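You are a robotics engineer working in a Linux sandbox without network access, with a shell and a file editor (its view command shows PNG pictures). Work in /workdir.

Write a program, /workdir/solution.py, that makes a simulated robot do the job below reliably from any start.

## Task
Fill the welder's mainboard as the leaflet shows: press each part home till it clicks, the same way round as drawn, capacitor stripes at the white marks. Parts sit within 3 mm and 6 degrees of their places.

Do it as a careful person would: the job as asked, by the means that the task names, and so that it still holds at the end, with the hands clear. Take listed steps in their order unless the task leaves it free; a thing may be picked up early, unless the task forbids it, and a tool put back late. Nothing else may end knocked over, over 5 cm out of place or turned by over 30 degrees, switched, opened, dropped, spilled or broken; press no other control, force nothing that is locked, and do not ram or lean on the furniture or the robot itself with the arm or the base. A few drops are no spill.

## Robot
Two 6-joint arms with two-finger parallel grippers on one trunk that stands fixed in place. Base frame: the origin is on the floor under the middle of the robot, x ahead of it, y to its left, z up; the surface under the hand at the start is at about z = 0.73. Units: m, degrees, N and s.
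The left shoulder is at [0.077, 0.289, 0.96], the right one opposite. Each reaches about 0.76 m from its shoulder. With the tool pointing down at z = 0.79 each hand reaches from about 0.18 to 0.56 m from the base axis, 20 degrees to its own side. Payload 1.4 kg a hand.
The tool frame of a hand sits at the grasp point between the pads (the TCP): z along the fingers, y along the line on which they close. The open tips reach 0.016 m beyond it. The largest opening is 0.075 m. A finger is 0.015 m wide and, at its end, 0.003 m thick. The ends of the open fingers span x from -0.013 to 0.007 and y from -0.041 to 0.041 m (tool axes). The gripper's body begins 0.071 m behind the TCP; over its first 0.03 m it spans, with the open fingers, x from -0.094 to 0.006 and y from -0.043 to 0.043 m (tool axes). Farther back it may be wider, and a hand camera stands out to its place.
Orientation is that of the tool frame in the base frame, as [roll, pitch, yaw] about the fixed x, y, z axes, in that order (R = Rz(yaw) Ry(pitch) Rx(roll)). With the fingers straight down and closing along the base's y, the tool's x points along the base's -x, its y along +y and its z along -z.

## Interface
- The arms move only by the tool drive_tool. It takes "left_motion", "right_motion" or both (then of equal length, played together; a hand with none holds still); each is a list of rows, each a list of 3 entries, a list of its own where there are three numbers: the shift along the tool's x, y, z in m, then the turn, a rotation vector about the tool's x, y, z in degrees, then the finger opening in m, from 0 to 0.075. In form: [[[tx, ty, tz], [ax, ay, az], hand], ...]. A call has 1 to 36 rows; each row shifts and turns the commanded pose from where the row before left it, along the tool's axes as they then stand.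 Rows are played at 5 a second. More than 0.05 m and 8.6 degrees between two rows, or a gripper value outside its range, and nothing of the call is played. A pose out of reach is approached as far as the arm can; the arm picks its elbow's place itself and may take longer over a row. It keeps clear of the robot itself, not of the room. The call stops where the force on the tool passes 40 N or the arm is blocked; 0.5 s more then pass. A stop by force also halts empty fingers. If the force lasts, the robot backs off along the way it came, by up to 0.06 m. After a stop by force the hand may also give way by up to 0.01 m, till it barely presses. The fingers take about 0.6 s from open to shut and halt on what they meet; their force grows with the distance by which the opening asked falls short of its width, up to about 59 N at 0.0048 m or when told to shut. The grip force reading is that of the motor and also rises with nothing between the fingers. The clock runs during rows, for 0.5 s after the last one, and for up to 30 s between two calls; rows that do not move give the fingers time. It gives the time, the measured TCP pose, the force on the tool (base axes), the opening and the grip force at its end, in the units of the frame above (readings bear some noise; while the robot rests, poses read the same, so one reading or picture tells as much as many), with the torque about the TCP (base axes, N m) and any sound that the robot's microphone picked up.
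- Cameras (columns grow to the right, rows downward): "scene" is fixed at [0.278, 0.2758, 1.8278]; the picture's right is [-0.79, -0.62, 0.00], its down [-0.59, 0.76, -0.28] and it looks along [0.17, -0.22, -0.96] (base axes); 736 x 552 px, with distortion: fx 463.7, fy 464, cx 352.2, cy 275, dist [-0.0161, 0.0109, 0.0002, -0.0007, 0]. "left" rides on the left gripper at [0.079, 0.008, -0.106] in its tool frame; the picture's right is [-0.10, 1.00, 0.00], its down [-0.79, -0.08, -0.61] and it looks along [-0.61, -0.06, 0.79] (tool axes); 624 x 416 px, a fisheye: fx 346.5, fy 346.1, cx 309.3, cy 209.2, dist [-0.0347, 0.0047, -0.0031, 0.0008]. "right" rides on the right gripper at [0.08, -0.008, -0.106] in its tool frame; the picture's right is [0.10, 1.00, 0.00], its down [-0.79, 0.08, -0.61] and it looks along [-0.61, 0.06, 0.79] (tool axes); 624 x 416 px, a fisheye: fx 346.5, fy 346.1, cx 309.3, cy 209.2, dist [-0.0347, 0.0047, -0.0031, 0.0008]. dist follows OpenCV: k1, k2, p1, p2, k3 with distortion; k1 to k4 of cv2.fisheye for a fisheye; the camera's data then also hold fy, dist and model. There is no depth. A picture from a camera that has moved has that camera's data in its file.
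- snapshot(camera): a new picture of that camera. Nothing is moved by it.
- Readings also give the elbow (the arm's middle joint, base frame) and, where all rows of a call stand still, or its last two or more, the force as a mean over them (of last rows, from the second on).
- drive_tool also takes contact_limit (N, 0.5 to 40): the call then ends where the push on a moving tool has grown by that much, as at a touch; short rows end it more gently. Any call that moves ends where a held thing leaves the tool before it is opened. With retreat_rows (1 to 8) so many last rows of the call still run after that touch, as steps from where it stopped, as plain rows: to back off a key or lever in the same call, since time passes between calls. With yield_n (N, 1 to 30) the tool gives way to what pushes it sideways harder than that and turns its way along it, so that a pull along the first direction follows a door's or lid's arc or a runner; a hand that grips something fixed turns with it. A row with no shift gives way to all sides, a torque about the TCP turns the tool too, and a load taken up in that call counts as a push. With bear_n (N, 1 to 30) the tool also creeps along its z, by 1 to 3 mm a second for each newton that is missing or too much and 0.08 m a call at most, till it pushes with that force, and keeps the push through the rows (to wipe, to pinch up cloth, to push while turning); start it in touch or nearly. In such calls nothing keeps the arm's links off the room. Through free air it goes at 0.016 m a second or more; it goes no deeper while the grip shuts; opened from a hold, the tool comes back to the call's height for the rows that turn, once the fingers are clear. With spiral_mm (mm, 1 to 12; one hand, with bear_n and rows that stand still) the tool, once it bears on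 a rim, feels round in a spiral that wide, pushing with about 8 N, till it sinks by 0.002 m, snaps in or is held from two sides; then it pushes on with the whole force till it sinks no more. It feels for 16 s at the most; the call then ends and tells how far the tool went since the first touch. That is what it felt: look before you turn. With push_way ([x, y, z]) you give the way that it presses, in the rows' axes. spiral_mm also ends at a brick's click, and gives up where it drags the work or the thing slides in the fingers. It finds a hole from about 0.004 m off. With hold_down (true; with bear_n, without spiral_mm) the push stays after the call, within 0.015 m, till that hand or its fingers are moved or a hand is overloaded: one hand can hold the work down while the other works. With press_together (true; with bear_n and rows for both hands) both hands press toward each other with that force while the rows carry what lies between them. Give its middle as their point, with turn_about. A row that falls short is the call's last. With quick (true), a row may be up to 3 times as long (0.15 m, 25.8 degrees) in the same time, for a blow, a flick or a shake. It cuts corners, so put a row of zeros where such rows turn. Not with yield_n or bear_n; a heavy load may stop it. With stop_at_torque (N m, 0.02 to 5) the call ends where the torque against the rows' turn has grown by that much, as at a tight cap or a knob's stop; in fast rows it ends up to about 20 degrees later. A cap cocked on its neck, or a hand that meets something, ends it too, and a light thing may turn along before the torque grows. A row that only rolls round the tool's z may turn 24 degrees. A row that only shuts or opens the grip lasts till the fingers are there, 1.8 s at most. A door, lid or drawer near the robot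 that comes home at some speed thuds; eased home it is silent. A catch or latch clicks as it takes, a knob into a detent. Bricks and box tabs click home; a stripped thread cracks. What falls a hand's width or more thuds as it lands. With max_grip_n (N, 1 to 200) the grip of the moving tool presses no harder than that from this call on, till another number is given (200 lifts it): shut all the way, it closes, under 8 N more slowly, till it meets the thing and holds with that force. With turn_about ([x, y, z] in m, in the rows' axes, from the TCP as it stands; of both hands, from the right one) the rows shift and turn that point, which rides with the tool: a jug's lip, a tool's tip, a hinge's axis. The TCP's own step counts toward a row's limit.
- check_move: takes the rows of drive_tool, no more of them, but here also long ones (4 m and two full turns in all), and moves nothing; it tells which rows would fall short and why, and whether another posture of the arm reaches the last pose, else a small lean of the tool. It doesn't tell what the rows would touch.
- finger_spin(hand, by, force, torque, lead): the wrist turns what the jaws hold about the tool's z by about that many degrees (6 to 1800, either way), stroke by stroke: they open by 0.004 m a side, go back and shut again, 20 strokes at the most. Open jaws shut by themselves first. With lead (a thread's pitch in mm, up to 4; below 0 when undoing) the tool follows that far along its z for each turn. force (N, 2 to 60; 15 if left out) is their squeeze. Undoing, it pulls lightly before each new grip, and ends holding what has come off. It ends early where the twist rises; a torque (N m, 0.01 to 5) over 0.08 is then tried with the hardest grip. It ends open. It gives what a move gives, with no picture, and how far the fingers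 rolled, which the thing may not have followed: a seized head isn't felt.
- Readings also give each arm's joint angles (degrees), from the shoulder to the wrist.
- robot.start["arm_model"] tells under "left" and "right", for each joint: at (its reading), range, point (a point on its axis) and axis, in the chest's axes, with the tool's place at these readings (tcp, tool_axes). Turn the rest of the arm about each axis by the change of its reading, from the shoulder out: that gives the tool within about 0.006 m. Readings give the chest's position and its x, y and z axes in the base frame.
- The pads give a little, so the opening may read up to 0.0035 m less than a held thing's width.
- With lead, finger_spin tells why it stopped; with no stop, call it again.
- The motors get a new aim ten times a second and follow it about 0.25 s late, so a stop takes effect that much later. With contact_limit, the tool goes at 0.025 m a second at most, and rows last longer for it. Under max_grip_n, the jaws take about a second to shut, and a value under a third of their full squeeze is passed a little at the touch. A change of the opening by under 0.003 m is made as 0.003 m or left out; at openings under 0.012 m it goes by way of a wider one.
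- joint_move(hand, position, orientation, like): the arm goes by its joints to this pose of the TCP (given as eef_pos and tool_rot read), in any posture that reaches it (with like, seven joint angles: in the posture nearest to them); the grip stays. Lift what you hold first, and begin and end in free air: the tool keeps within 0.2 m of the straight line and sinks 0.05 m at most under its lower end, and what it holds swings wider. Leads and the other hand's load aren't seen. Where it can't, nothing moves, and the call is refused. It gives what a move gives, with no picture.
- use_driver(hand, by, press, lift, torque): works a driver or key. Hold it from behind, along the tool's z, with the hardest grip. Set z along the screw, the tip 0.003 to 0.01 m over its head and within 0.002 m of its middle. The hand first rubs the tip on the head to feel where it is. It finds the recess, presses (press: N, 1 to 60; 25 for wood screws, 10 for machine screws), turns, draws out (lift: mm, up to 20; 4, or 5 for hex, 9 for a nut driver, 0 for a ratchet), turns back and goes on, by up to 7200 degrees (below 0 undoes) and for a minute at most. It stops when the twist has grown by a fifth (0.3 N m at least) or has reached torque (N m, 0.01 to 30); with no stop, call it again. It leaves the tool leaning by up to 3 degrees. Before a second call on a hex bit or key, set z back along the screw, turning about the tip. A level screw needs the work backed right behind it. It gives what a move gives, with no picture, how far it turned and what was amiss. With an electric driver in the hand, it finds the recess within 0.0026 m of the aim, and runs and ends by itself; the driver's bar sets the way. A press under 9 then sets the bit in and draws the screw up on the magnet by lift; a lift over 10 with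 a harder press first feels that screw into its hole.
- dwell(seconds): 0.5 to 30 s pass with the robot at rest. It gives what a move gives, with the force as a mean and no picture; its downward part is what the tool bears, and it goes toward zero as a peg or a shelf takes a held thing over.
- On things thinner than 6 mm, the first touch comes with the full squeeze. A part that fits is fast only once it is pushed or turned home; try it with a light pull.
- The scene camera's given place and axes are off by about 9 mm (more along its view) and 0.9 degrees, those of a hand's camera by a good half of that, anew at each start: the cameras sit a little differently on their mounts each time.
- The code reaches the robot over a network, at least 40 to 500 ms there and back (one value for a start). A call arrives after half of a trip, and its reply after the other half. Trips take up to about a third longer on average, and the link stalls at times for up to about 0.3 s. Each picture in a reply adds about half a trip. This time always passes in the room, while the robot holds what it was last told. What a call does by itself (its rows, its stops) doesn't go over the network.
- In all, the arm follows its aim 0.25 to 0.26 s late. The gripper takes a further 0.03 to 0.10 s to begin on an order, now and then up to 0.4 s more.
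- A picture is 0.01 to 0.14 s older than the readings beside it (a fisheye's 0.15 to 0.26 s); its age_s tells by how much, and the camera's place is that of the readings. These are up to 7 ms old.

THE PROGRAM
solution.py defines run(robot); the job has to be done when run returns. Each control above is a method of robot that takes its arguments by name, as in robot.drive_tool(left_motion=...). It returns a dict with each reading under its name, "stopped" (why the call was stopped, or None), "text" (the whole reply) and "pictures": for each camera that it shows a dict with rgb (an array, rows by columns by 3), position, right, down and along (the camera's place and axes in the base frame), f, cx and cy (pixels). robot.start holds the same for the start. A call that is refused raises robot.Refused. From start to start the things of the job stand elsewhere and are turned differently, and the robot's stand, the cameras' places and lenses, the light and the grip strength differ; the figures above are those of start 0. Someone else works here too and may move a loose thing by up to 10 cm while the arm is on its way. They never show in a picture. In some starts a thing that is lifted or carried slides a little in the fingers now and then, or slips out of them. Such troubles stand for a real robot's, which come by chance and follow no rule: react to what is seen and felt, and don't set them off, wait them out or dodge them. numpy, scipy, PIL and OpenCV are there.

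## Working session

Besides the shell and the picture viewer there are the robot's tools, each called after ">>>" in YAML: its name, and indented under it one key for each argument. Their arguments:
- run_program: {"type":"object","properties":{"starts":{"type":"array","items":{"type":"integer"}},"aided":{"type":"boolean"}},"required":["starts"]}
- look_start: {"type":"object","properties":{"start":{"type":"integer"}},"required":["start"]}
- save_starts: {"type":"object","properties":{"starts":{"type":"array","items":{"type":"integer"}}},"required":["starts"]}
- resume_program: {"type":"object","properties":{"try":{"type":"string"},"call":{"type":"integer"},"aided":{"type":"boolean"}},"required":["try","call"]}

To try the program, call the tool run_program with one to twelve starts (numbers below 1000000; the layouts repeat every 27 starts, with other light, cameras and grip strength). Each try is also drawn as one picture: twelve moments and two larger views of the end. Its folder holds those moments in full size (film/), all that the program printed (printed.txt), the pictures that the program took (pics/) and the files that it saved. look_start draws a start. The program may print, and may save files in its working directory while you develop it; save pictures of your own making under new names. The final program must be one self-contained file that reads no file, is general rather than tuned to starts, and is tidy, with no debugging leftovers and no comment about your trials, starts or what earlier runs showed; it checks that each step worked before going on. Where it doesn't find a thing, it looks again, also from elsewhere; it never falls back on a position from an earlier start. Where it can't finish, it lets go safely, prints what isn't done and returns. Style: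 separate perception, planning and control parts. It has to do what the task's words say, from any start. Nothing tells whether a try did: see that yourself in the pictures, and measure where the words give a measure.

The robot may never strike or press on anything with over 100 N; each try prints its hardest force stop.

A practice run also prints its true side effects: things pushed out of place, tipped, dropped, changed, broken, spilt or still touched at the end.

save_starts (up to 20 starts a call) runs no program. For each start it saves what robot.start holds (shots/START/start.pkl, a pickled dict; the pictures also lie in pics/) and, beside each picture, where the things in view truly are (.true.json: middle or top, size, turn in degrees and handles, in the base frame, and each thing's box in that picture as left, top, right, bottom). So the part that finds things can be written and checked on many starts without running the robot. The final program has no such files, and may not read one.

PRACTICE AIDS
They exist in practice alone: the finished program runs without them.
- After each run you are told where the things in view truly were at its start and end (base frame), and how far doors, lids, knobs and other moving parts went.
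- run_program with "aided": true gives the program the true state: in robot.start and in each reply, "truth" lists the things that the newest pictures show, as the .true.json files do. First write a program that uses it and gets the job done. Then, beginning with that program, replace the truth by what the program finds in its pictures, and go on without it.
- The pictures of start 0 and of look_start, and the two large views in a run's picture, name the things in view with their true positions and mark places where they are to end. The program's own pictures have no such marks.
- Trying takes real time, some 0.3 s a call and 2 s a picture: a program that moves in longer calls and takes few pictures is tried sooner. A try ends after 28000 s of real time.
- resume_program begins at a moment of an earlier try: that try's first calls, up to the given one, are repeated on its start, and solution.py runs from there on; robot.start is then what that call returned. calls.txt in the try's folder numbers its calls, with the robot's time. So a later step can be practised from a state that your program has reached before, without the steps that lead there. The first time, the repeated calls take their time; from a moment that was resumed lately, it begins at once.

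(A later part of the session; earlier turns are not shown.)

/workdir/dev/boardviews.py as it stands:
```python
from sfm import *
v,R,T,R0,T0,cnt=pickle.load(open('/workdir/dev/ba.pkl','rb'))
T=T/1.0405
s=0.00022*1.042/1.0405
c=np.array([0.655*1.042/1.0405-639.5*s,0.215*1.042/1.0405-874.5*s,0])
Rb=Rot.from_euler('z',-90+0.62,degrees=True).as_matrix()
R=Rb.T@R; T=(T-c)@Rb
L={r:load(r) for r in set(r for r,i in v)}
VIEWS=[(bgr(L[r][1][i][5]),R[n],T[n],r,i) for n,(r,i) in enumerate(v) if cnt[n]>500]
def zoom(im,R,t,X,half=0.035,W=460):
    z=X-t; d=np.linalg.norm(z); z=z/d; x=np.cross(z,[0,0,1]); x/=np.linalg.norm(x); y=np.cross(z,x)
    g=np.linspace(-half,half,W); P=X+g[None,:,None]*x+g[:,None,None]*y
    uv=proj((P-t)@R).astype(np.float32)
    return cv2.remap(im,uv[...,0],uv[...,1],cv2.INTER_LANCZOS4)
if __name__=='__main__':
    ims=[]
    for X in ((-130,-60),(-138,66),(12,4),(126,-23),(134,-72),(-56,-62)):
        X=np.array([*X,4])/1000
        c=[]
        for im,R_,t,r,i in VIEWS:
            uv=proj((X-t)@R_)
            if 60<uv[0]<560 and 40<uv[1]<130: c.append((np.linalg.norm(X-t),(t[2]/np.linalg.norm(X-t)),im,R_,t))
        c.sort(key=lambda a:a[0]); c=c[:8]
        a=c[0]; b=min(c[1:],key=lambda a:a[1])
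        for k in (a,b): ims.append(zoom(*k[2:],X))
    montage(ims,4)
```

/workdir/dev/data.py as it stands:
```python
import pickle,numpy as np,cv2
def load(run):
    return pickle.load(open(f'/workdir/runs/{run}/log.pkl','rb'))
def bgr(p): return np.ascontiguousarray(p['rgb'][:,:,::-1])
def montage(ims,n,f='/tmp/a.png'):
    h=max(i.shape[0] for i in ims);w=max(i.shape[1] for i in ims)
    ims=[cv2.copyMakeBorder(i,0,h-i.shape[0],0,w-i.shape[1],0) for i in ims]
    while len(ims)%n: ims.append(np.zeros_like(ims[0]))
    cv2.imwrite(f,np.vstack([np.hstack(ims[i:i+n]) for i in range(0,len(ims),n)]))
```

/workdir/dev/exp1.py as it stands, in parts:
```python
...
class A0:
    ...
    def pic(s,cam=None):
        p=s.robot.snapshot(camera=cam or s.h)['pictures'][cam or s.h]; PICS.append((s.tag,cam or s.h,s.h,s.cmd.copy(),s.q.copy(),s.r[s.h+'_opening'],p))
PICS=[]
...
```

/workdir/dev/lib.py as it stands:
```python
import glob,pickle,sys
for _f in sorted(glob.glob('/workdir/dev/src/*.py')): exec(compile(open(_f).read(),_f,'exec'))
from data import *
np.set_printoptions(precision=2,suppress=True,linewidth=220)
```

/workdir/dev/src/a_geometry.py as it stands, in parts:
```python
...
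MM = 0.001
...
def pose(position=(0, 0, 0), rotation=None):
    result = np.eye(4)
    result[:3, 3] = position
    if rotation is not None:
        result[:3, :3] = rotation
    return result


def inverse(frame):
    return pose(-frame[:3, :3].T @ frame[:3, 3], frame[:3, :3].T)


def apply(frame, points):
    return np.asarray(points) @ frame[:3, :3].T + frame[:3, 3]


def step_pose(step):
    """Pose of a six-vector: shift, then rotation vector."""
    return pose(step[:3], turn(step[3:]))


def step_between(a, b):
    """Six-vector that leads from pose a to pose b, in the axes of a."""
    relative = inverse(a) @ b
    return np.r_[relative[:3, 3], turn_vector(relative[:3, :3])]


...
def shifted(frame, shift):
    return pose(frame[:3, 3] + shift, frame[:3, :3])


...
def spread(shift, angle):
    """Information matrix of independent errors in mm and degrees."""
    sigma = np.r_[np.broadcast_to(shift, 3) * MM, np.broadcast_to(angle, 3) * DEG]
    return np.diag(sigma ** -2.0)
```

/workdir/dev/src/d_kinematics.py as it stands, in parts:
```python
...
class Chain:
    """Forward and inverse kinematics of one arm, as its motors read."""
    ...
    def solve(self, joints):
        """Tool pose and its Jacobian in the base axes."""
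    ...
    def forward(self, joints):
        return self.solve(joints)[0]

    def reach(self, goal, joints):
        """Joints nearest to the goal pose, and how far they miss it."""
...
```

View /tmp/a.png

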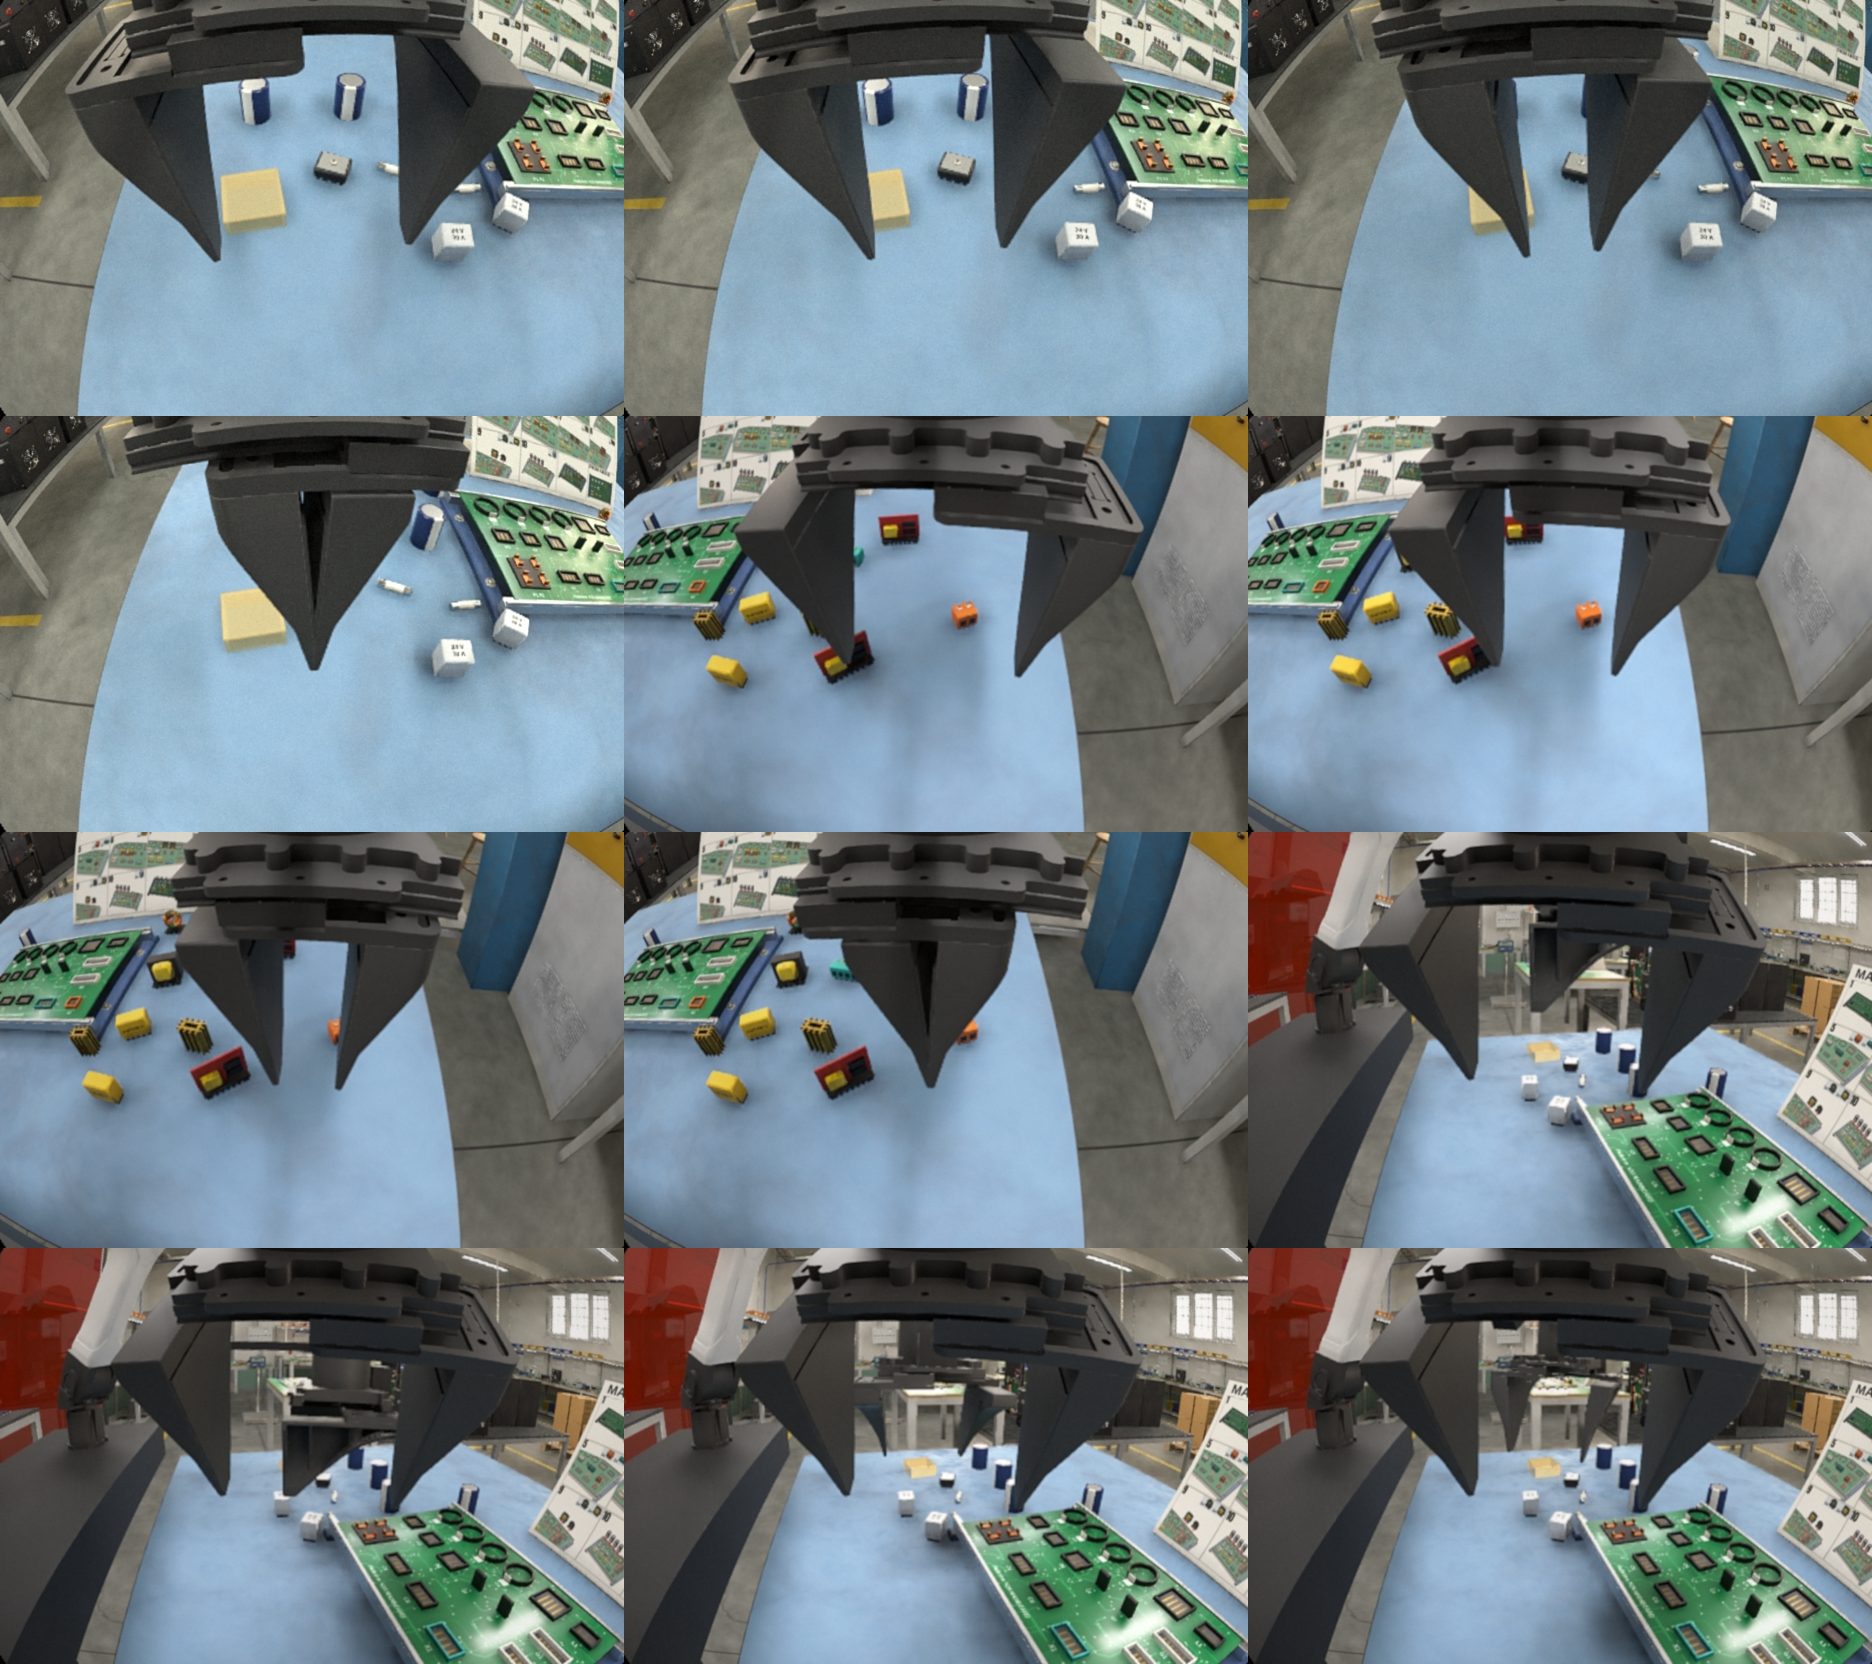

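```bash
cd /workdir/dev; cat > /tmp/an.py <<'E'
import sys; sys.path.insert(0,'/workdir/dev')
from lib import *
st,pics,logs=load('007_start0'); ch=Chain(st,'left'); log=logs['left']
seen=set()
for l in log:
    for t in l[3]['text'].split('\n'):
        if not t.startswith(('left_','right_','chest','clock','left joints','truth')) and (l[0],t[:30]) not in seen: print(l[0],t); seen.add((l[0],t[:30]))
prev=None
for l in log:
    if l[0]=='servo':
        qd,_=ch.reach(l[4],l[2])
        print('want',np.degrees(qd-prev[2]),'got',np.degrees(l[2]-prev[2]),'e',np.degrees(l[1]-l[2]))
    prev=l
    if l[3]['clock']>85 and l[0]=='servo': break
for run in ('007_start2','007_start5'):
  st,pics,logs=load(run); ch=Chain(st,'left'); log=logs['left']
  for l in log:
    if l[0] in('touch','push'): print(l[0],(np.array(l[3]['left_eef_pos'])*1000),ch.forward(l[1])[:3,3]*1000,l[3]['left_force'],l[3]['stopped'])
  break
E
python3 /tmp/an.py | cut -c1-190
```

```text
touch left hand out of reach, approached as far as the arm can: row 1 (row 1: the arm would meet the robot's body; short by 0.004 m and 2.0 degrees)
push left hand out of reach, approached as far as the arm can: row 1 (row 1: the arm would meet the robot's body; short by 0.015 m and 3.0 degrees)
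limit left hand out of reach, approached as far as the arm can: row 2 (row 2: the arm would meet the robot's body; short by 0.022 m and 1.0 degrees)
want [-0.17 -0.04 -0.31  0.54 -0.13 -0.22] got [-0.03 -0.57 -0.    0.06 -0.01 -0.22] e [-0.39 -1.87 -1.4   1.58 -1.12 -0.86]
want [-0.13  0.53 -0.31  0.48 -0.12 -0.01] got [-0.11  0.25  0.03  0.21 -0.19 -0.3 ] e [-0.29  1.9  -1.43  1.37 -0.92 -0.56]
want [-0.03  0.28 -0.34  0.27  0.08  0.29] got [-0.02  0.22 -0.01  0.09  0.2   0.18] e [-0.26  1.86 -1.43  1.28  1.05  0.97]
want [ 0.22 -1.39  2.29 -0.93 -0.01  0.31] got [ 0.35 -0.34  1.21 -0.07  0.27  0.43] e [ 0.17 -3.13  1.85 -1.76  0.77  0.74]
want [-0.14 -1.05  1.07 -0.85 -0.29 -0.12] got [-0.27 -1.22  1.36 -0.72 -0.27 -0.1 ] e [-0.13 -2.54  1.13 -1.03 -1.02 -0.87]
want [ 0.13  0.17 -0.29 -0.13 -0.02 -0.02] got [ 0.26  0.25  0.13 -0.3  -0.01 -0.01] e [ 0.1   1.71 -1.5  -0.82 -1.01 -0.87]
want [-0.15  0.72 -1.84  0.79 -0.02 -0.03] got [-0.25  0.69 -1.58  0.61 -0.03 -0.07] e [-0.07  1.82 -1.36  1.28 -0.98 -0.79]
want [ 0.11  0.03 -0.27  0.18  0.01  0.05] got [ 0.21  0.26 -0.74  0.79  0.01 -0.13] e [ 0.05  1.58 -0.78  0.6  -0.99 -0.67]
want [-0.1  -0.23  0.47 -0.61  0.    0.17] got [-0.19 -0.37  0.81 -0.29 -0.06  0.11] e [-0.02 -2.47  0.91 -1.2  -0.93  0.85]
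want [ 0.13  1.11 -2.27  0.65  0.08  0.1 ] got [ 0.22  1.18 -2.57  0.62  0.38  0.09] e [ 0.06  1.61 -0.66  0.87  0.88  0.77]
want [-0.09 -0.06  0.31  0.03 -0.3   0.01] got [-0.16 -0.17  0.37  0.26 -0.2  -0.  ] e [-0.05 -2.42  0.98  0.62 -1.11  0.77]
want [ 0.07  0.11 -0.06 -0.23 -0.09  0.01] got [ 0.15  0.18  0.04 -0.14 -0.01  0.17] e [ 0.06  1.57 -0.89 -1.16 -1.1   0.59]
want [ 0.13 -0.78  1.91 -1.34  0.02  0.03] got [ 0.05 -0.61  1.69 -0.81 -0.13  0.01] e [ 0.22 -2.7   1.23 -1.61 -0.97  0.58]
want [ 0.07 -0.17  0.22 -0.54  0.14  0.01] got [-0.01 -0.57  0.86 -1.26  0.24  0.04] e [ 0.23 -2.22  0.5  -0.67  0.9   0.54]
touch [268.8 298.9 756.6] [267.56 297.11 753.16] [-0.6, -0.2, 3.3] None
touch [263.8 300.  751.2] [259.63 303.73 746.  ] [1.0, -1.1, 4.1] None
touch [275.6 299.  752.4] [281.17 299.39 748.86] [-3.5, -1.4, 2.8] None
touch [264.3 300.1 746. ] [259.38 305.04 740.14] [-0.1, 0.1, 3.3] None
touch [265.6 299.2 744.7] [278.58 299.37 740.38] [-5.9, -1.5, 4.6] None
touch [265.2 300.3 744.1] [259.14 305.04 734.25] [1.4, -1.4, 9.3] None
touch [265.2 300.3 744.1] [259.07 297.89 731.31] [2.3, -1.1, 9.9] None
touch [265.2 300.3 744.1] [258.95 297.88 728.37] [1.4, -1.4, 10.5] None
touch [265.2 300.3 744.1] [258.83 297.88 725.43] [1.0, -1.0, 11.1] None
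touch [265.2 300.3 744.1] [258.72 297.88 722.49] [1.7, -1.9, 10.4] None
touch [265.2 300.3 744.1] [258.6  297.88 719.55] [2.1, -1.8, 11.0] None
push [264.3 302.1 750.6] [266.46 300.29 740.37] [1.3, 0.2, -4.4] None
push [264.7 302.5 750.3] [267.67 300.26 736.67] [1.2, -0.4, -1.8] None
push [273.1 302.8 748. ] [269.96 300.2  729.42] [0.5, -0.9, 2.3] None
push [277.7 302.6 745. ] [271.68 300.15 723.75] [1.9, 0.3, 4.8] None
push [279.7 302.  745.6] [316.65 300.15 729.02] [-4.2, 0.6, 5.4] None
push [275.7 303.3 745.6] [226.27 300.19 729.35] [5.4, -1.2, 3.4] None
push [283.9 316.4 745.6] [270.82 317.64 726.54] [-0.9, -0.7, 1.5] None
push [284.2 310.7 745.2] [270.86 282.69 726.5 ] [-1.9, 5.8, 4.4] None
push [279.8 308.2 747.7] [267.67 300.26 736.67] [-0.1, 0.2, -4.7] None
push [274.8 307.8 753.4] [265.2  300.32 744.11] [0.1, 1.9, -4.6] None
```

```bash
cd /workdir/dev
cat > /tmp/an.py <<'E'
import sys; sys.path.insert(0,'/workdir/dev')
from lib import *
def enh(im): return (255*(im/255.)**0.55).astype(np.uint8)
ims=[]
st,pics,logs=load('007_start5')
f=[cv2.rotate(enh(bgr(p[-1])),cv2.ROTATE_180) for p in pics if p[0] in('finger','side')]
z=lambda im,x,y,w,h,s:cv2.resize(im[y:y+h,x:x+w],None,fx=s,fy=s,interpolation=cv2.INTER_CUBIC)
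ims=[z(f[0],40,0,520,290,1.8),z(f[3],60,0,520,290,1.8),z(f[9],150,50,312,220,3),z(f[10],150,50,312,220,3)]
montage(ims,2)
E
python3 /tmp/an.py
```

```text
(no output)
```

View /tmp/a.png

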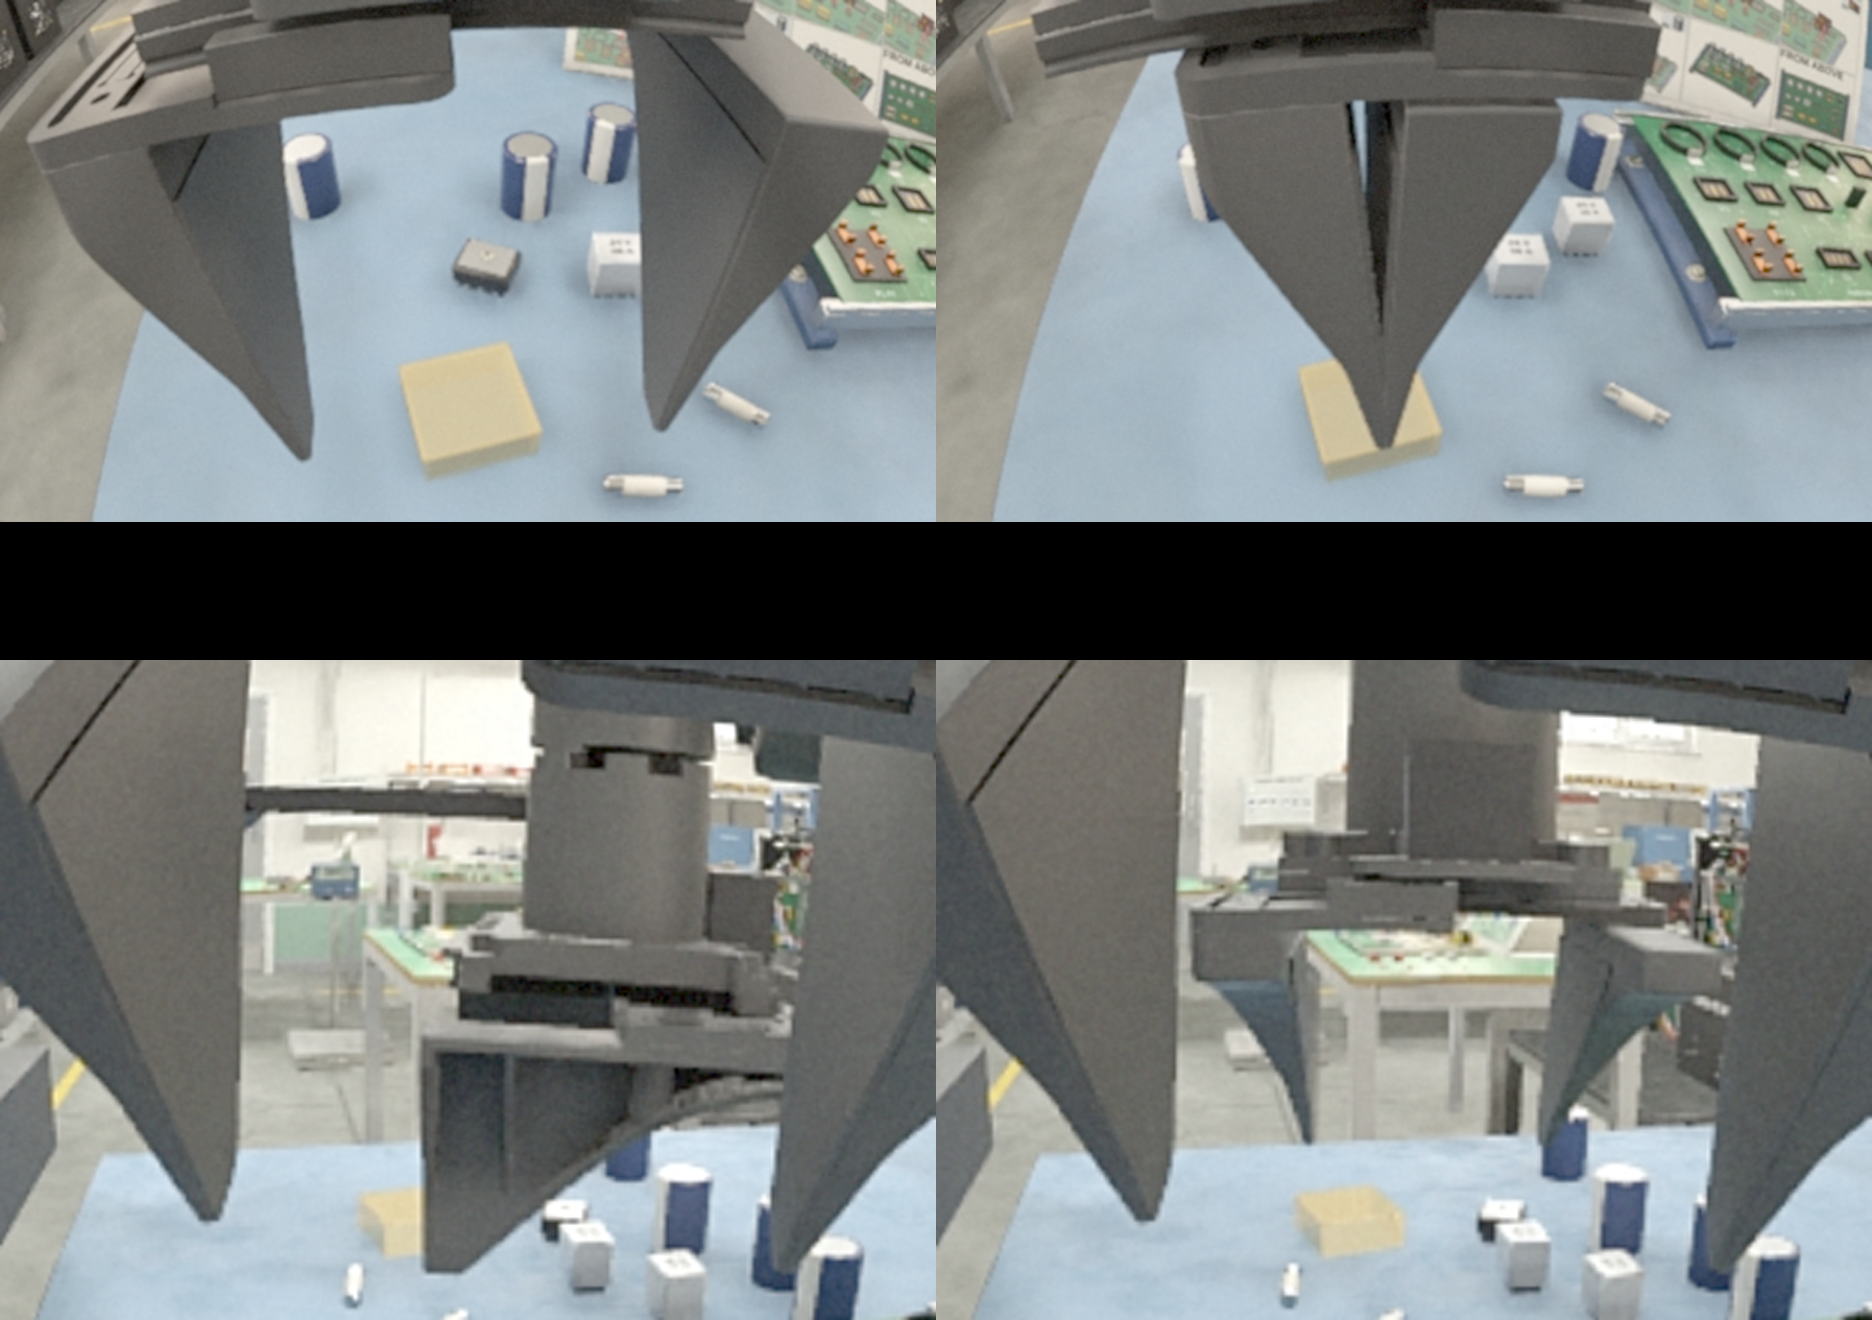

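```bash
cd /workdir/dev; cat > src/b0_solids.py <<'E'


# ------------------------------------------------------------------ Shapes

class Shape:
    """Convex solids, each given as (corner points in mm, colour[, smooth axis]).

    The faces of a solid that look the same way form a patch of one colour;
    a round solid is one patch all round its smooth axis.
    """

    def __init__(self, solids):
        self.planes, self.patches, outlines, colours, facings = [], [], [], [], []
        for corners, colour, *smooth in solids:
            corners = np.asarray(corners, float) * MM
            hull = ConvexHull(corners)
            planes = hull.equations[np.unique(hull.equations.round(5), axis=0, return_index=True)[1]]
            axis = np.argmax(np.abs(planes[:, :3]) * [1, 1.01, 1.02], axis=1)
            side = 2 * axis + (planes[np.arange(len(planes)), axis] < 0)
            if smooth:
                side[axis != smooth[0]] = 6
            sides, patch = np.unique(side, return_inverse=True)
            self.planes.append(planes)
            self.patches.append(patch + len(colours))
            colours += [colour] * len(sides)
            facings += [planes[side == s, :3].mean(axis=0) for s in sides]
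            outlines.append(outline(corners, hull.simplices))
        self.colours = np.array(colours, np.float32)
        self.facings = np.array(facings)
        self.outline = np.vstack(outlines)
        self.starts = np.cumsum([0] + [len(points) for points in outlines[:-1]])


def outline(corners, triangles):
    """Corners of a solid, and enough points between them to bound it in a fisheye."""
    pieces = int(np.ptp(corners, axis=0).max() / 0.04) + 1
    if pieces == 1:
        return corners
    a, b = corners[triangles].reshape(-1, 3), corners[np.roll(triangles, 1, axis=1)].reshape(-1, 3)
    return np.unique(np.vstack([a + (b - a) * k / pieces for k in range(pieces)]).round(5), axis=0)


def block(x, y, length, width, low, high, colour, bevel=0.0):
    half = np.array([length, width, high - low]) / 2
    signs = np.array(list(itertools.product((-1, 1), repeat=3)))
    insets = bevel * (1 - np.eye(3)) if bevel else np.zeros((1, 3))
    corners = np.vstack([signs * (half - inset) for inset in insets])
    return corners + [x, y, (low + high) / 2], colour


def circle(radius, count=20):
    angles = np.arange(count) * 2 * np.pi / count
    return radius * np.c_[np.cos(angles), np.sin(angles)]


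def post(x, y, levels, colour, count=20):
    """Upright round solid through (height, diameter) levels."""
    rings = [np.c_[circle(size / 2, count) + [x, y], np.full(count, z)] for z, size in levels]
    return np.vstack(rings), colour, 2


def rod(start, end, z, diameter, colour):
    """Round solid lying along x."""
    ring = circle(diameter / 2, 16) + [0, z]
    return np.vstack([np.c_[np.full(16, x), ring] for x in (start, end)]), colour, 0


def walls(x, y, length, width, thick, low, high, colour):
    """Four walls round an opening of this length and width."""
    return ([block(x + s * (length + thick) / 2, y, thick, width, low, high, colour) for s in (-1, 1)]
            + [block(x, y + s * (width + thick) / 2, length + 2 * thick, thick, low, high, colour)
               for s in (-1, 1)])


def collar(x, y, bore, thick, high, colour, count=16):
    inner, outer = circle(bore / 2, count), circle(bore / 2 + thick, count)
    pieces = [np.vstack([inner[[k - 1, k]], outer[[k - 1, k]]]) + [x, y] for k in range(count)]
    return [(np.vstack([np.c_[piece, np.full(4, z)] for z in (0, high)]), colour, 2) for piece in pieces]


def row(count, pitch):
    return (np.arange(count) - (count - 1) / 2) * pitch
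E
cat > src/c0_render.py <<'E'


# -------------------------------------------------------------- Perception

class Lens:
    """A fisheye lens: points to pixels, and the ray of every pixel."""

    def __init__(self, data):
        self.focal = np.array([data["f"], data["fy"]])
        self.centre = np.array([data["cx"], data["cy"]])
        self.dist = np.array(data["dist"], float)
        self.size = np.array(data["rgb"].shape[1::-1])
        self.rays = {fine: self.grid(fine) for fine in (1, 2)}

    def bend(self, angle):
        return angle * np.polyval(np.r_[self.dist[::-1], 1], angle ** 2)

    def grid(self, fine):
        columns, rows = (((np.arange(n * fine) + 0.5) / fine - 0.5) for n in self.size)
        pixels = np.stack(np.meshgrid(columns, rows), axis=-1)
        return np.ascontiguousarray(np.moveaxis(self.ray(pixels), -1, 0), np.float32)

    def ray(self, pixels):
        flat = (np.asarray(pixels) - self.centre) / self.focal
        radius = np.linalg.norm(flat, axis=-1, keepdims=True) + 1e-9
        angles = np.linspace(0, 1.4, 2000)
        angle = np.interp(radius, self.bend(angles), angles)
        return np.concatenate([flat / radius * np.sin(angle), np.cos(angle)], axis=-1)

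    def project(self, points):
        radius = np.hypot(points[..., 0], points[..., 1]) + 1e-9
        angle = np.minimum(np.arctan2(radius, points[..., 2]), 1.4)
        return self.centre + self.focal * points[..., :2] * (self.bend(angle) / radius)[..., None]

    def flow(self, frame, points):
        """Pixel motion of a body's points for a small step of its pose."""
        seen = apply(frame, points)
        pixels = self.project(seen)
        slope = np.stack([self.project(seen + 1e-5 * axis) - pixels for axis in frame[:3, :3].T], -1) / 1e-5
        return np.concatenate([slope, np.cross(points[:, None], slope)], axis=-1)

    def window(self, points, margin):
        """Left, top, right and bottom of the pixels that hold these points."""
        pixels = self.project(points)
        low = np.clip(np.floor(pixels.min(axis=0)) - margin, 0, self.size)
        high = np.clip(np.ceil(pixels.max(axis=0)) + margin, 0, self.size)
        return np.r_[low, high].astype(int)


class Body:
    """Shapes that move as one, with their pose in the camera's frame."""

    def __init__(self, pieces, frame):
        self.pieces = pieces
        self.frame = frame

    def points(self):
        return np.vstack([apply(self.frame @ place, shape.outline) for shape, place in self.pieces])


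class Rendering:
    """Which patch of which body each ray of a window meets first."""

    def __init__(self, lens, bodies, window, up, fine):
        self.window, self.fine = window, fine
        left, top, right, bottom = window * fine
        self.rays = lens.rays[fine][:, top:bottom, left:right]
        self.nearness = np.zeros(self.rays.shape[1:], np.float32)
        self.patch = np.zeros(self.rays.shape[1:], np.int32)
        colours, owners = [np.float32([MAT])], [-1]
        for index, body in enumerate(bodies):
            for shape, place in body.pieces:
                frame = body.frame @ place
                self.draw(lens, shape, frame, len(owners))
                light = np.interp(shape.facings @ frame[:3, :3].T @ up, (-1, 0, 1), SHADING)
                colours.append(shape.colours * light[:, None])
                owners += [index] * len(light)
        self.colours = np.vstack(colours).astype(np.float32)
        self.owners = np.array(owners)

    def draw(self, lens, shape, frame, first):
        pixels = (lens.project(apply(frame, shape.outline)) - self.window[:2]) * self.fine
        size = self.patch.shape[::-1]
        lows = np.clip(np.minimum.reduceat(pixels, shape.starts) - 2 * self.fine, 0, size).astype(int)
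        highs = np.clip(np.maximum.reduceat(pixels, shape.starts) + 3 * self.fine, 0, size).astype(int)
        eye = inverse(frame)[:3, 3]
        for solid in np.flatnonzero((highs > lows).all(axis=1)):
            planes = shape.planes[solid]
            height = planes[:, :3] @ eye + planes[:, 3]
            front = height > 0
            if not front.any():
                continue
            area = np.s_[lows[solid, 1]:highs[solid, 1], lows[solid, 0]:highs[solid, 0]]
            rays = self.rays[(slice(None),) + area]
            slopes = (planes[:, :3] @ frame[:3, :3].T / -height[:, None]).astype(np.float32)
            flat = rays.reshape(3, -1)
            entries, exits = slopes[front] @ flat, slopes[~front] @ flat
            entry = entries.min(axis=0)
            hit = entry > np.maximum(exits.max(axis=0), self.nearness[area].ravel())
            mask = hit.reshape(rays.shape[1:])
            self.nearness[area][mask] = entry[hit]
            self.patch[area][mask] = first + shape.patches[solid][front][entries[:, hit].argmin(axis=0)]

    def coarse(self, values):
        return values[::self.fine, ::self.fine]

    def mask(self, index):
        return self.owners[self.coarse(self.patch)] == index

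    def paint(self, colours):
        image = np.take(colours, self.patch, axis=0)
        if self.fine > 1:
            image = cv2.resize(image, None, fx=1 / self.fine, fy=1 / self.fine, interpolation=cv2.INTER_AREA)
        return blurred(image, LENS_BLUR)

    def match_colours(self, image, slack):
        """Patch colours as this picture shows them, given so many pixels of misfit."""
        patch = self.patch
        inside = np.ones(patch.shape, np.uint8)
        inside[1:] &= patch[1:] == patch[:-1]
        inside[:, 1:] &= patch[:, 1:] == patch[:, :-1]
        depth = self.coarse(cv2.distanceTransform(inside, cv2.DIST_L2, 3)) / self.fine + 0.3
        weight = np.minimum(depth / (1.5 * slack), 1).ravel() ** 3
        labels = self.coarse(patch).ravel()
        area = np.bincount(labels, weight, len(self.colours))[:, None]
        stiffness = 6 * slack ** 2
        colours = self.colours.copy()
        for _ in range(2):
            error = (image - self.paint(colours)).reshape(-1, 3)
            total = np.stack([np.bincount(labels, weight * e, len(colours)) for e in error.T], axis=1)
            colours += (total + stiffness * (self.colours - colours)) / (area + stiffness)
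        return colours

    def nearest(self, reach):
        """Per pixel, the nearest body within reach and its distance."""
        key = np.floor(self.coarse(self.nearness) * 1000) * 64 + self.owners[self.coarse(self.patch)] + 1
        key = cv2.dilate(key.astype(np.float32), np.ones((2 * reach + 1,) * 2, np.uint8))
        return key % 64 - 1, 1000 / np.maximum(key // 64, 1)


LENS_BLUR = 0.9
SHADING = (0.35, 0.62, 1.0)


def blurred(image, sigma):
    return cv2.GaussianBlur(image, (0, 0), sigma, borderType=cv2.BORDER_REPLICATE)


def contrast(image, scale):
    """The picture's structure at one scale, free of slow changes in the light."""
    return blurred(image, scale) - blurred(image, 3 * scale + 1)


def crop(image, window):
    return image[window[1]:window[3], window[0]:window[2]]


class Fit:
    """A body's pose as found in a picture, how certain it is and how well it matches."""

    def __init__(self, frame, information=None, likeness=0.0, support=0):
        self.frame = frame
        self.information = np.zeros((6, 6)) if information is None else information
        self.likeness = likeness
        self.support = support


class Picture:
    """A hand camera's picture, to which bodies are fitted."""

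    def __init__(self, lens, rgb, up, gain=1.0):
        self.lens, self.up = lens, up
        self.image = rgb.astype(np.float32) * np.float32(gain)

    def compare(self, bodies, index, scale, margin=0):
        """Rendering round one body, with the picture and the model at this scale."""
        window = self.lens.window(bodies[index].points(), int(4 * scale + 6 + margin))
        size = window[2:] - window[:2]
        if size.min() < 12:
            return None
        view = Rendering(self.lens, bodies, window, self.up, 2 if size.prod() < 40000 and scale < 2 else 1)
        image = crop(self.image, window)
        model = view.paint(view.match_colours(image, scale + margin))
        return view, contrast(image, scale), contrast(model, scale)

    def fit(self, bodies, index, prior, scales):
        """Move one body till it matches the picture, from coarse scales to fine ones."""
        expected, result = bodies[index].frame, Fit(bodies[index].frame)
        for scale in scales:
            result = self.fit_once(bodies, index, expected, prior, scale)
            bodies[index].frame = result.frame
        return result

    def fit_once(self, bodies, index, expected, prior, scale):
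        frame = bodies[index].frame
        compared = self.compare(bodies, index, scale)
        if compared is None:
            return Fit(frame)
        view, seen, model = compared
        owner, distance = view.nearest(int(1.5 * scale + 1.5))
        slope = np.stack([cv2.Sobel(model, -1, *order, scale=1 / 8) for order in ((1, 0), (0, 1))], axis=-1)
        strength = np.einsum("yxcd,yxcd->yx", slope, slope)
        usable = np.zeros(owner.shape, bool)
        stride = max(1, int(scale / 1.4))
        usable[2:-2:stride, 2:-2:stride] = True
        rows, columns = np.nonzero(usable & (owner == index) & (strength > (3.0 / scale) ** 2))
        if len(rows) < 20:
            return Fit(frame)
        thinning = len(rows) // 9000 + 1
        rows, columns = rows[::thinning], columns[::thinning]
        rays = crop(np.moveaxis(self.lens.rays[1], 0, -1), view.window)[rows, columns]
        points = apply(inverse(frame), rays * distance[rows, columns, None])
        slope, strength, wanted = slope[rows, columns], strength[rows, columns], model[rows, columns]
        jacobian = slope @ self.lens.flow(frame, points)
        variance = 2.0 ** 2 + strength * (0.35 * scale) ** 2
        share = thinning * stride ** 2 / (25 * scale)
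        for _ in range(8):
            pixels = (self.lens.project(apply(frame, points)) - view.window[:2]).astype(np.float32)
            found = cv2.remap(seen, pixels[:, None], None, cv2.INTER_LINEAR, borderMode=cv2.BORDER_REPLICATE)[:, 0]
            error = found - wanted
            weight = share / (variance + 0.25 * (error ** 2).sum(axis=1))
            weighted = (jacobian * weight[:, None, None]).reshape(-1, 6)
            information = weighted.T @ jacobian.reshape(-1, 6)
            gradient = weighted.T @ error.ravel() + prior @ step_between(expected, frame)
            frame = frame @ step_pose(-np.linalg.solve(information + prior, gradient))
        even = 1 / variance[:, None]
        likeness = (even * found * wanted).sum() / np.sqrt((even * found ** 2).sum() * (even * wanted ** 2).sum() + 1e-9)
        return Fit(frame, information, likeness, len(rows) * thinning * stride ** 2)

    def slide(self, bodies, index, reach, scale):
        """Shift one body across the view, by up to reach pixels, to its best match."""
        compared = self.compare(bodies, index, scale, reach)
        if compared is None:
            return
        view, seen, model = compared
        owner, distance = view.nearest(int(1.5 * scale + 1.5))
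        mine = owner == index
        if mine.sum() < 30:
            return
        seen, model = (image / np.sqrt(np.linalg.norm(image, axis=2, keepdims=True) + 4) for image in (seen, model))
        padded = cv2.copyMakeBorder(seen, *[reach] * 4, cv2.BORDER_CONSTANT)
        score = cv2.matchTemplate(padded, model * mine[..., None], cv2.TM_CCORR)
        shift = np.array(cv2.minMaxLoc(score)[3]) - reach
        middle = np.argwhere(mine).mean(axis=0)[::-1] + view.window[:2]
        move = (self.lens.ray(middle + shift) - self.lens.ray(middle)) * np.median(distance[mine])
        bodies[index].frame = shifted(bodies[index].frame, move)
E
cat > models.py <<'E'
# parametric models for fitting
from lib import *
MAT=(125,160,195);PCB=(45,135,70);BLACK=(50,50,48);FLOOR=(85,85,88);GOLD=(170,135,60);WHITE=(215,215,210);METAL=(195,195,195);NAVY=(60,80,120);COPPER=(170,85,35)
TEAL=(45,150,145);ORANGE=(205,105,40);YELLOW=(210,175,40);BLUE=(45,60,115);RED=(175,50,45);BRASS=(190,160,75);AMBER=(200,185,125);GREY=(70,70,70)
import lib; lib.MAT=MAT
def socket(p,colour,n):
    x,y=p['x'],p['y']
    return walls(x,y,p['L']-2*p['t'],p['W']-2*p['t'],p['t'],0,p['h'],colour)+[block(x,y,p['L']-2*p['t'],p['W']-2*p['t'],0,.3,FLOOR)]+[block(x+o,y,p['cw'],p['cl'],0,.5,GOLD) for o in row(n,p['pitch'])]
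def S(x,y,L,W,n,pitch,cl,col): return (lambda p:socket(p,col,n)),dict(x=x,y=y,L=L,W=W,t=2.5,h=5,cw=3,cl=cl,pitch=pitch)
def ring(p):
    x,y=p['x'],p['y']
    return collar(x,y,p['D']-2*p['t'],p['t'],p['h'],BLACK)+[block(x,y-p['my'],p['mw'],p['ml'],0,.1,WHITE),block(x,y-p['ty'],p['tw'],p['tl'],p['t0'],p['t1'],WHITE)]
def holder(p):
    x,y=p['x'],p['y'];o=[block(x,y,p['L'],p['W'],0,p['h'],BLACK)]
    for a in(-1,1):
        for b in(-1,1):
            cx,cy=x+a*p['dx'],y+b*p['dy']
            o+=[block(cx,cy,p['cw'],p['gap'],p['h'],p['fl'],COPPER)]+[block(cx,cy+s*(p['gap']+p['t'])/2,p['cw'],p['t'],p['h'],p['top'],COPPER) for s in(-1,1)]
    return o
def frame_(p):
    o=[block(0,0,p['L'],p['W'],-1.6,0,PCB)]
    for s in(-1,1):
        o+=[block(0,s*(p['ri']+p['ro'])/2,p['RL'],p['ro']-p['ri'],p['rb'],p['rt'],METAL),block(0,s*(p['li']+p['ri'])/2,p['RL'],p['ri']-p['li'],p['rb'],p['lt'],METAL)]
        o+=[block(s*(p['bi']+p['bo'])/2,0,p['bo']-p['bi'],p['BW'],p['tz'],p['bt'],NAVY),block(s*(p['wi']+p['wo'])/2,0,p['wo']-p['wi'],p['WW'],p['bt'],p['rb'],NAVY)]
    return o
BOARD={'frame':(frame_,dict(L=340,W=200,ri=100.5,ro=104,RL=370,rb=-7,rt=2,li=94,lt=-1.6,bi=150,bo=190,BW=230,tz=-32,bt=-24,wi=155,wo=168,WW=205)),
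 'K1':S(-140,4,30,24,3,7.7,13,BLACK),'K2':S(-92,4,30,24,3,7.7,13,BLACK),'D1':S(-40,4,34,28,3,9,16,BLACK),
 'T1':S(78,66,43,36,4,8,22,BLACK),'L1':S(138,66,35,22,3,9.6,11,BLACK),'G1':S(126,17,55,18,6,6.2,7,WHITE),'G2':S(126,-23,55,18,6,6.2,7,WHITE),
 'C5':S(-56,-62,39,19,4,7.3,9,BLACK),'C6':S(2,-62,39,19,4,7.3,9,BLACK),'X1':S(68,-72,44,19,4,8,9,TEAL),'X2':S(134,-72,25,19,2,11.3,9,ORANGE),
 'F':(holder,dict(x=-130,y=-60,L=49,W=48,h=2,dx=14,dy=14,cw=7,gap=11.5,t=1.5,fl=3,top=10))}
for i,x in enumerate((-138,-86,-34,18)): BOARD['C%d'%(i+1)]=(ring,dict(x=x,y=66,D=41.5,t=2.5,h=5,my=26,mw=12,ml=8,ty=20,tw=12,tl=2,t0=.5,t1=5.3))
for i,x in enumerate((12,60)): BOARD['Q%d'%(i+1)]=(lambda p:[block(p['x'],p['y'],p['L'],p['W'],0,p['h'],BLACK)],dict(x=x,y=4,L=16,W=5,h=22))
def show(pic,bodies,window=None,zoomf=1,match=True):
    w=np.array([0,0,624,416]) if window is None else window
    v=Rendering(pic.lens,bodies,w,pic.up,2); im=crop(pic.image,w)
    m=v.paint(v.match_colours(im,1) if match else v.colours)
    big=lambda a:cv2.resize(np.clip(a,0,255).astype(np.uint8)[::-1,::-1,::-1],None,fx=zoomf,fy=zoomf,interpolation=cv2.INTER_CUBIC)
    o=big(im).copy(); P=cv2.resize(v.patch[::-1,::-1].astype(np.float32),o.shape[1::-1],interpolation=cv2.INTER_NEAREST)
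    e=np.zeros(P.shape,bool); e[1:]|=P[1:]!=P[:-1]; e[:,1:]|=P[:,1:]!=P[:,:-1]
    o[e]=(o[e]*0.4+np.array([255,0,255])*0.6)
    return big(im),big(m),o
LENS=Lens(pickle.load(open('/workdir/shots/0/start.pkl','rb'))['pictures']['left'])
E
cat > /tmp/t.py <<'E'
import sys; sys.path.insert(0,'/workdir/dev')
from models import *
import boardviews as bv,time
sh=Shape([s for f,p in BOARD.values() for s in f(p)]); print(len(sh.planes))
ims=[]
for n in (3,27,50):
    im,R,t,r,i=bv.VIEWS[n]; T=inverse(pose(t,R)); pic=Picture(LENS,im[...,::-1],T[:3,2])
    t0=time.time(); b=[Body([(sh,np.eye(4))],T)]; f=pic.fit(b,0,spread(10,3),(2,1,1)); print(time.time()-t0,f.likeness,step_between(inverse(T),inverse(f.frame))*[1e3,1e3,1e3,57,57,57])
    b[0].frame=T
    ims+=show(pic,b,np.array([0,0,624,300]),1.5)[1:]
montage(ims,2)
E
python3 /tmp/t.py
```

```text
193
0.16151022911071777 0.7443107 [ 0.18  0.44  1.01  0.11 -0.19  0.08]
0.09714770317077637 0.8053673 [ 1.34  2.77  1.46  0.73 -0.3  -0.25]
0.15086030960083008 0.7386607 [ 1.18  0.42  0.39  0.19 -0.38 -0.05]
```

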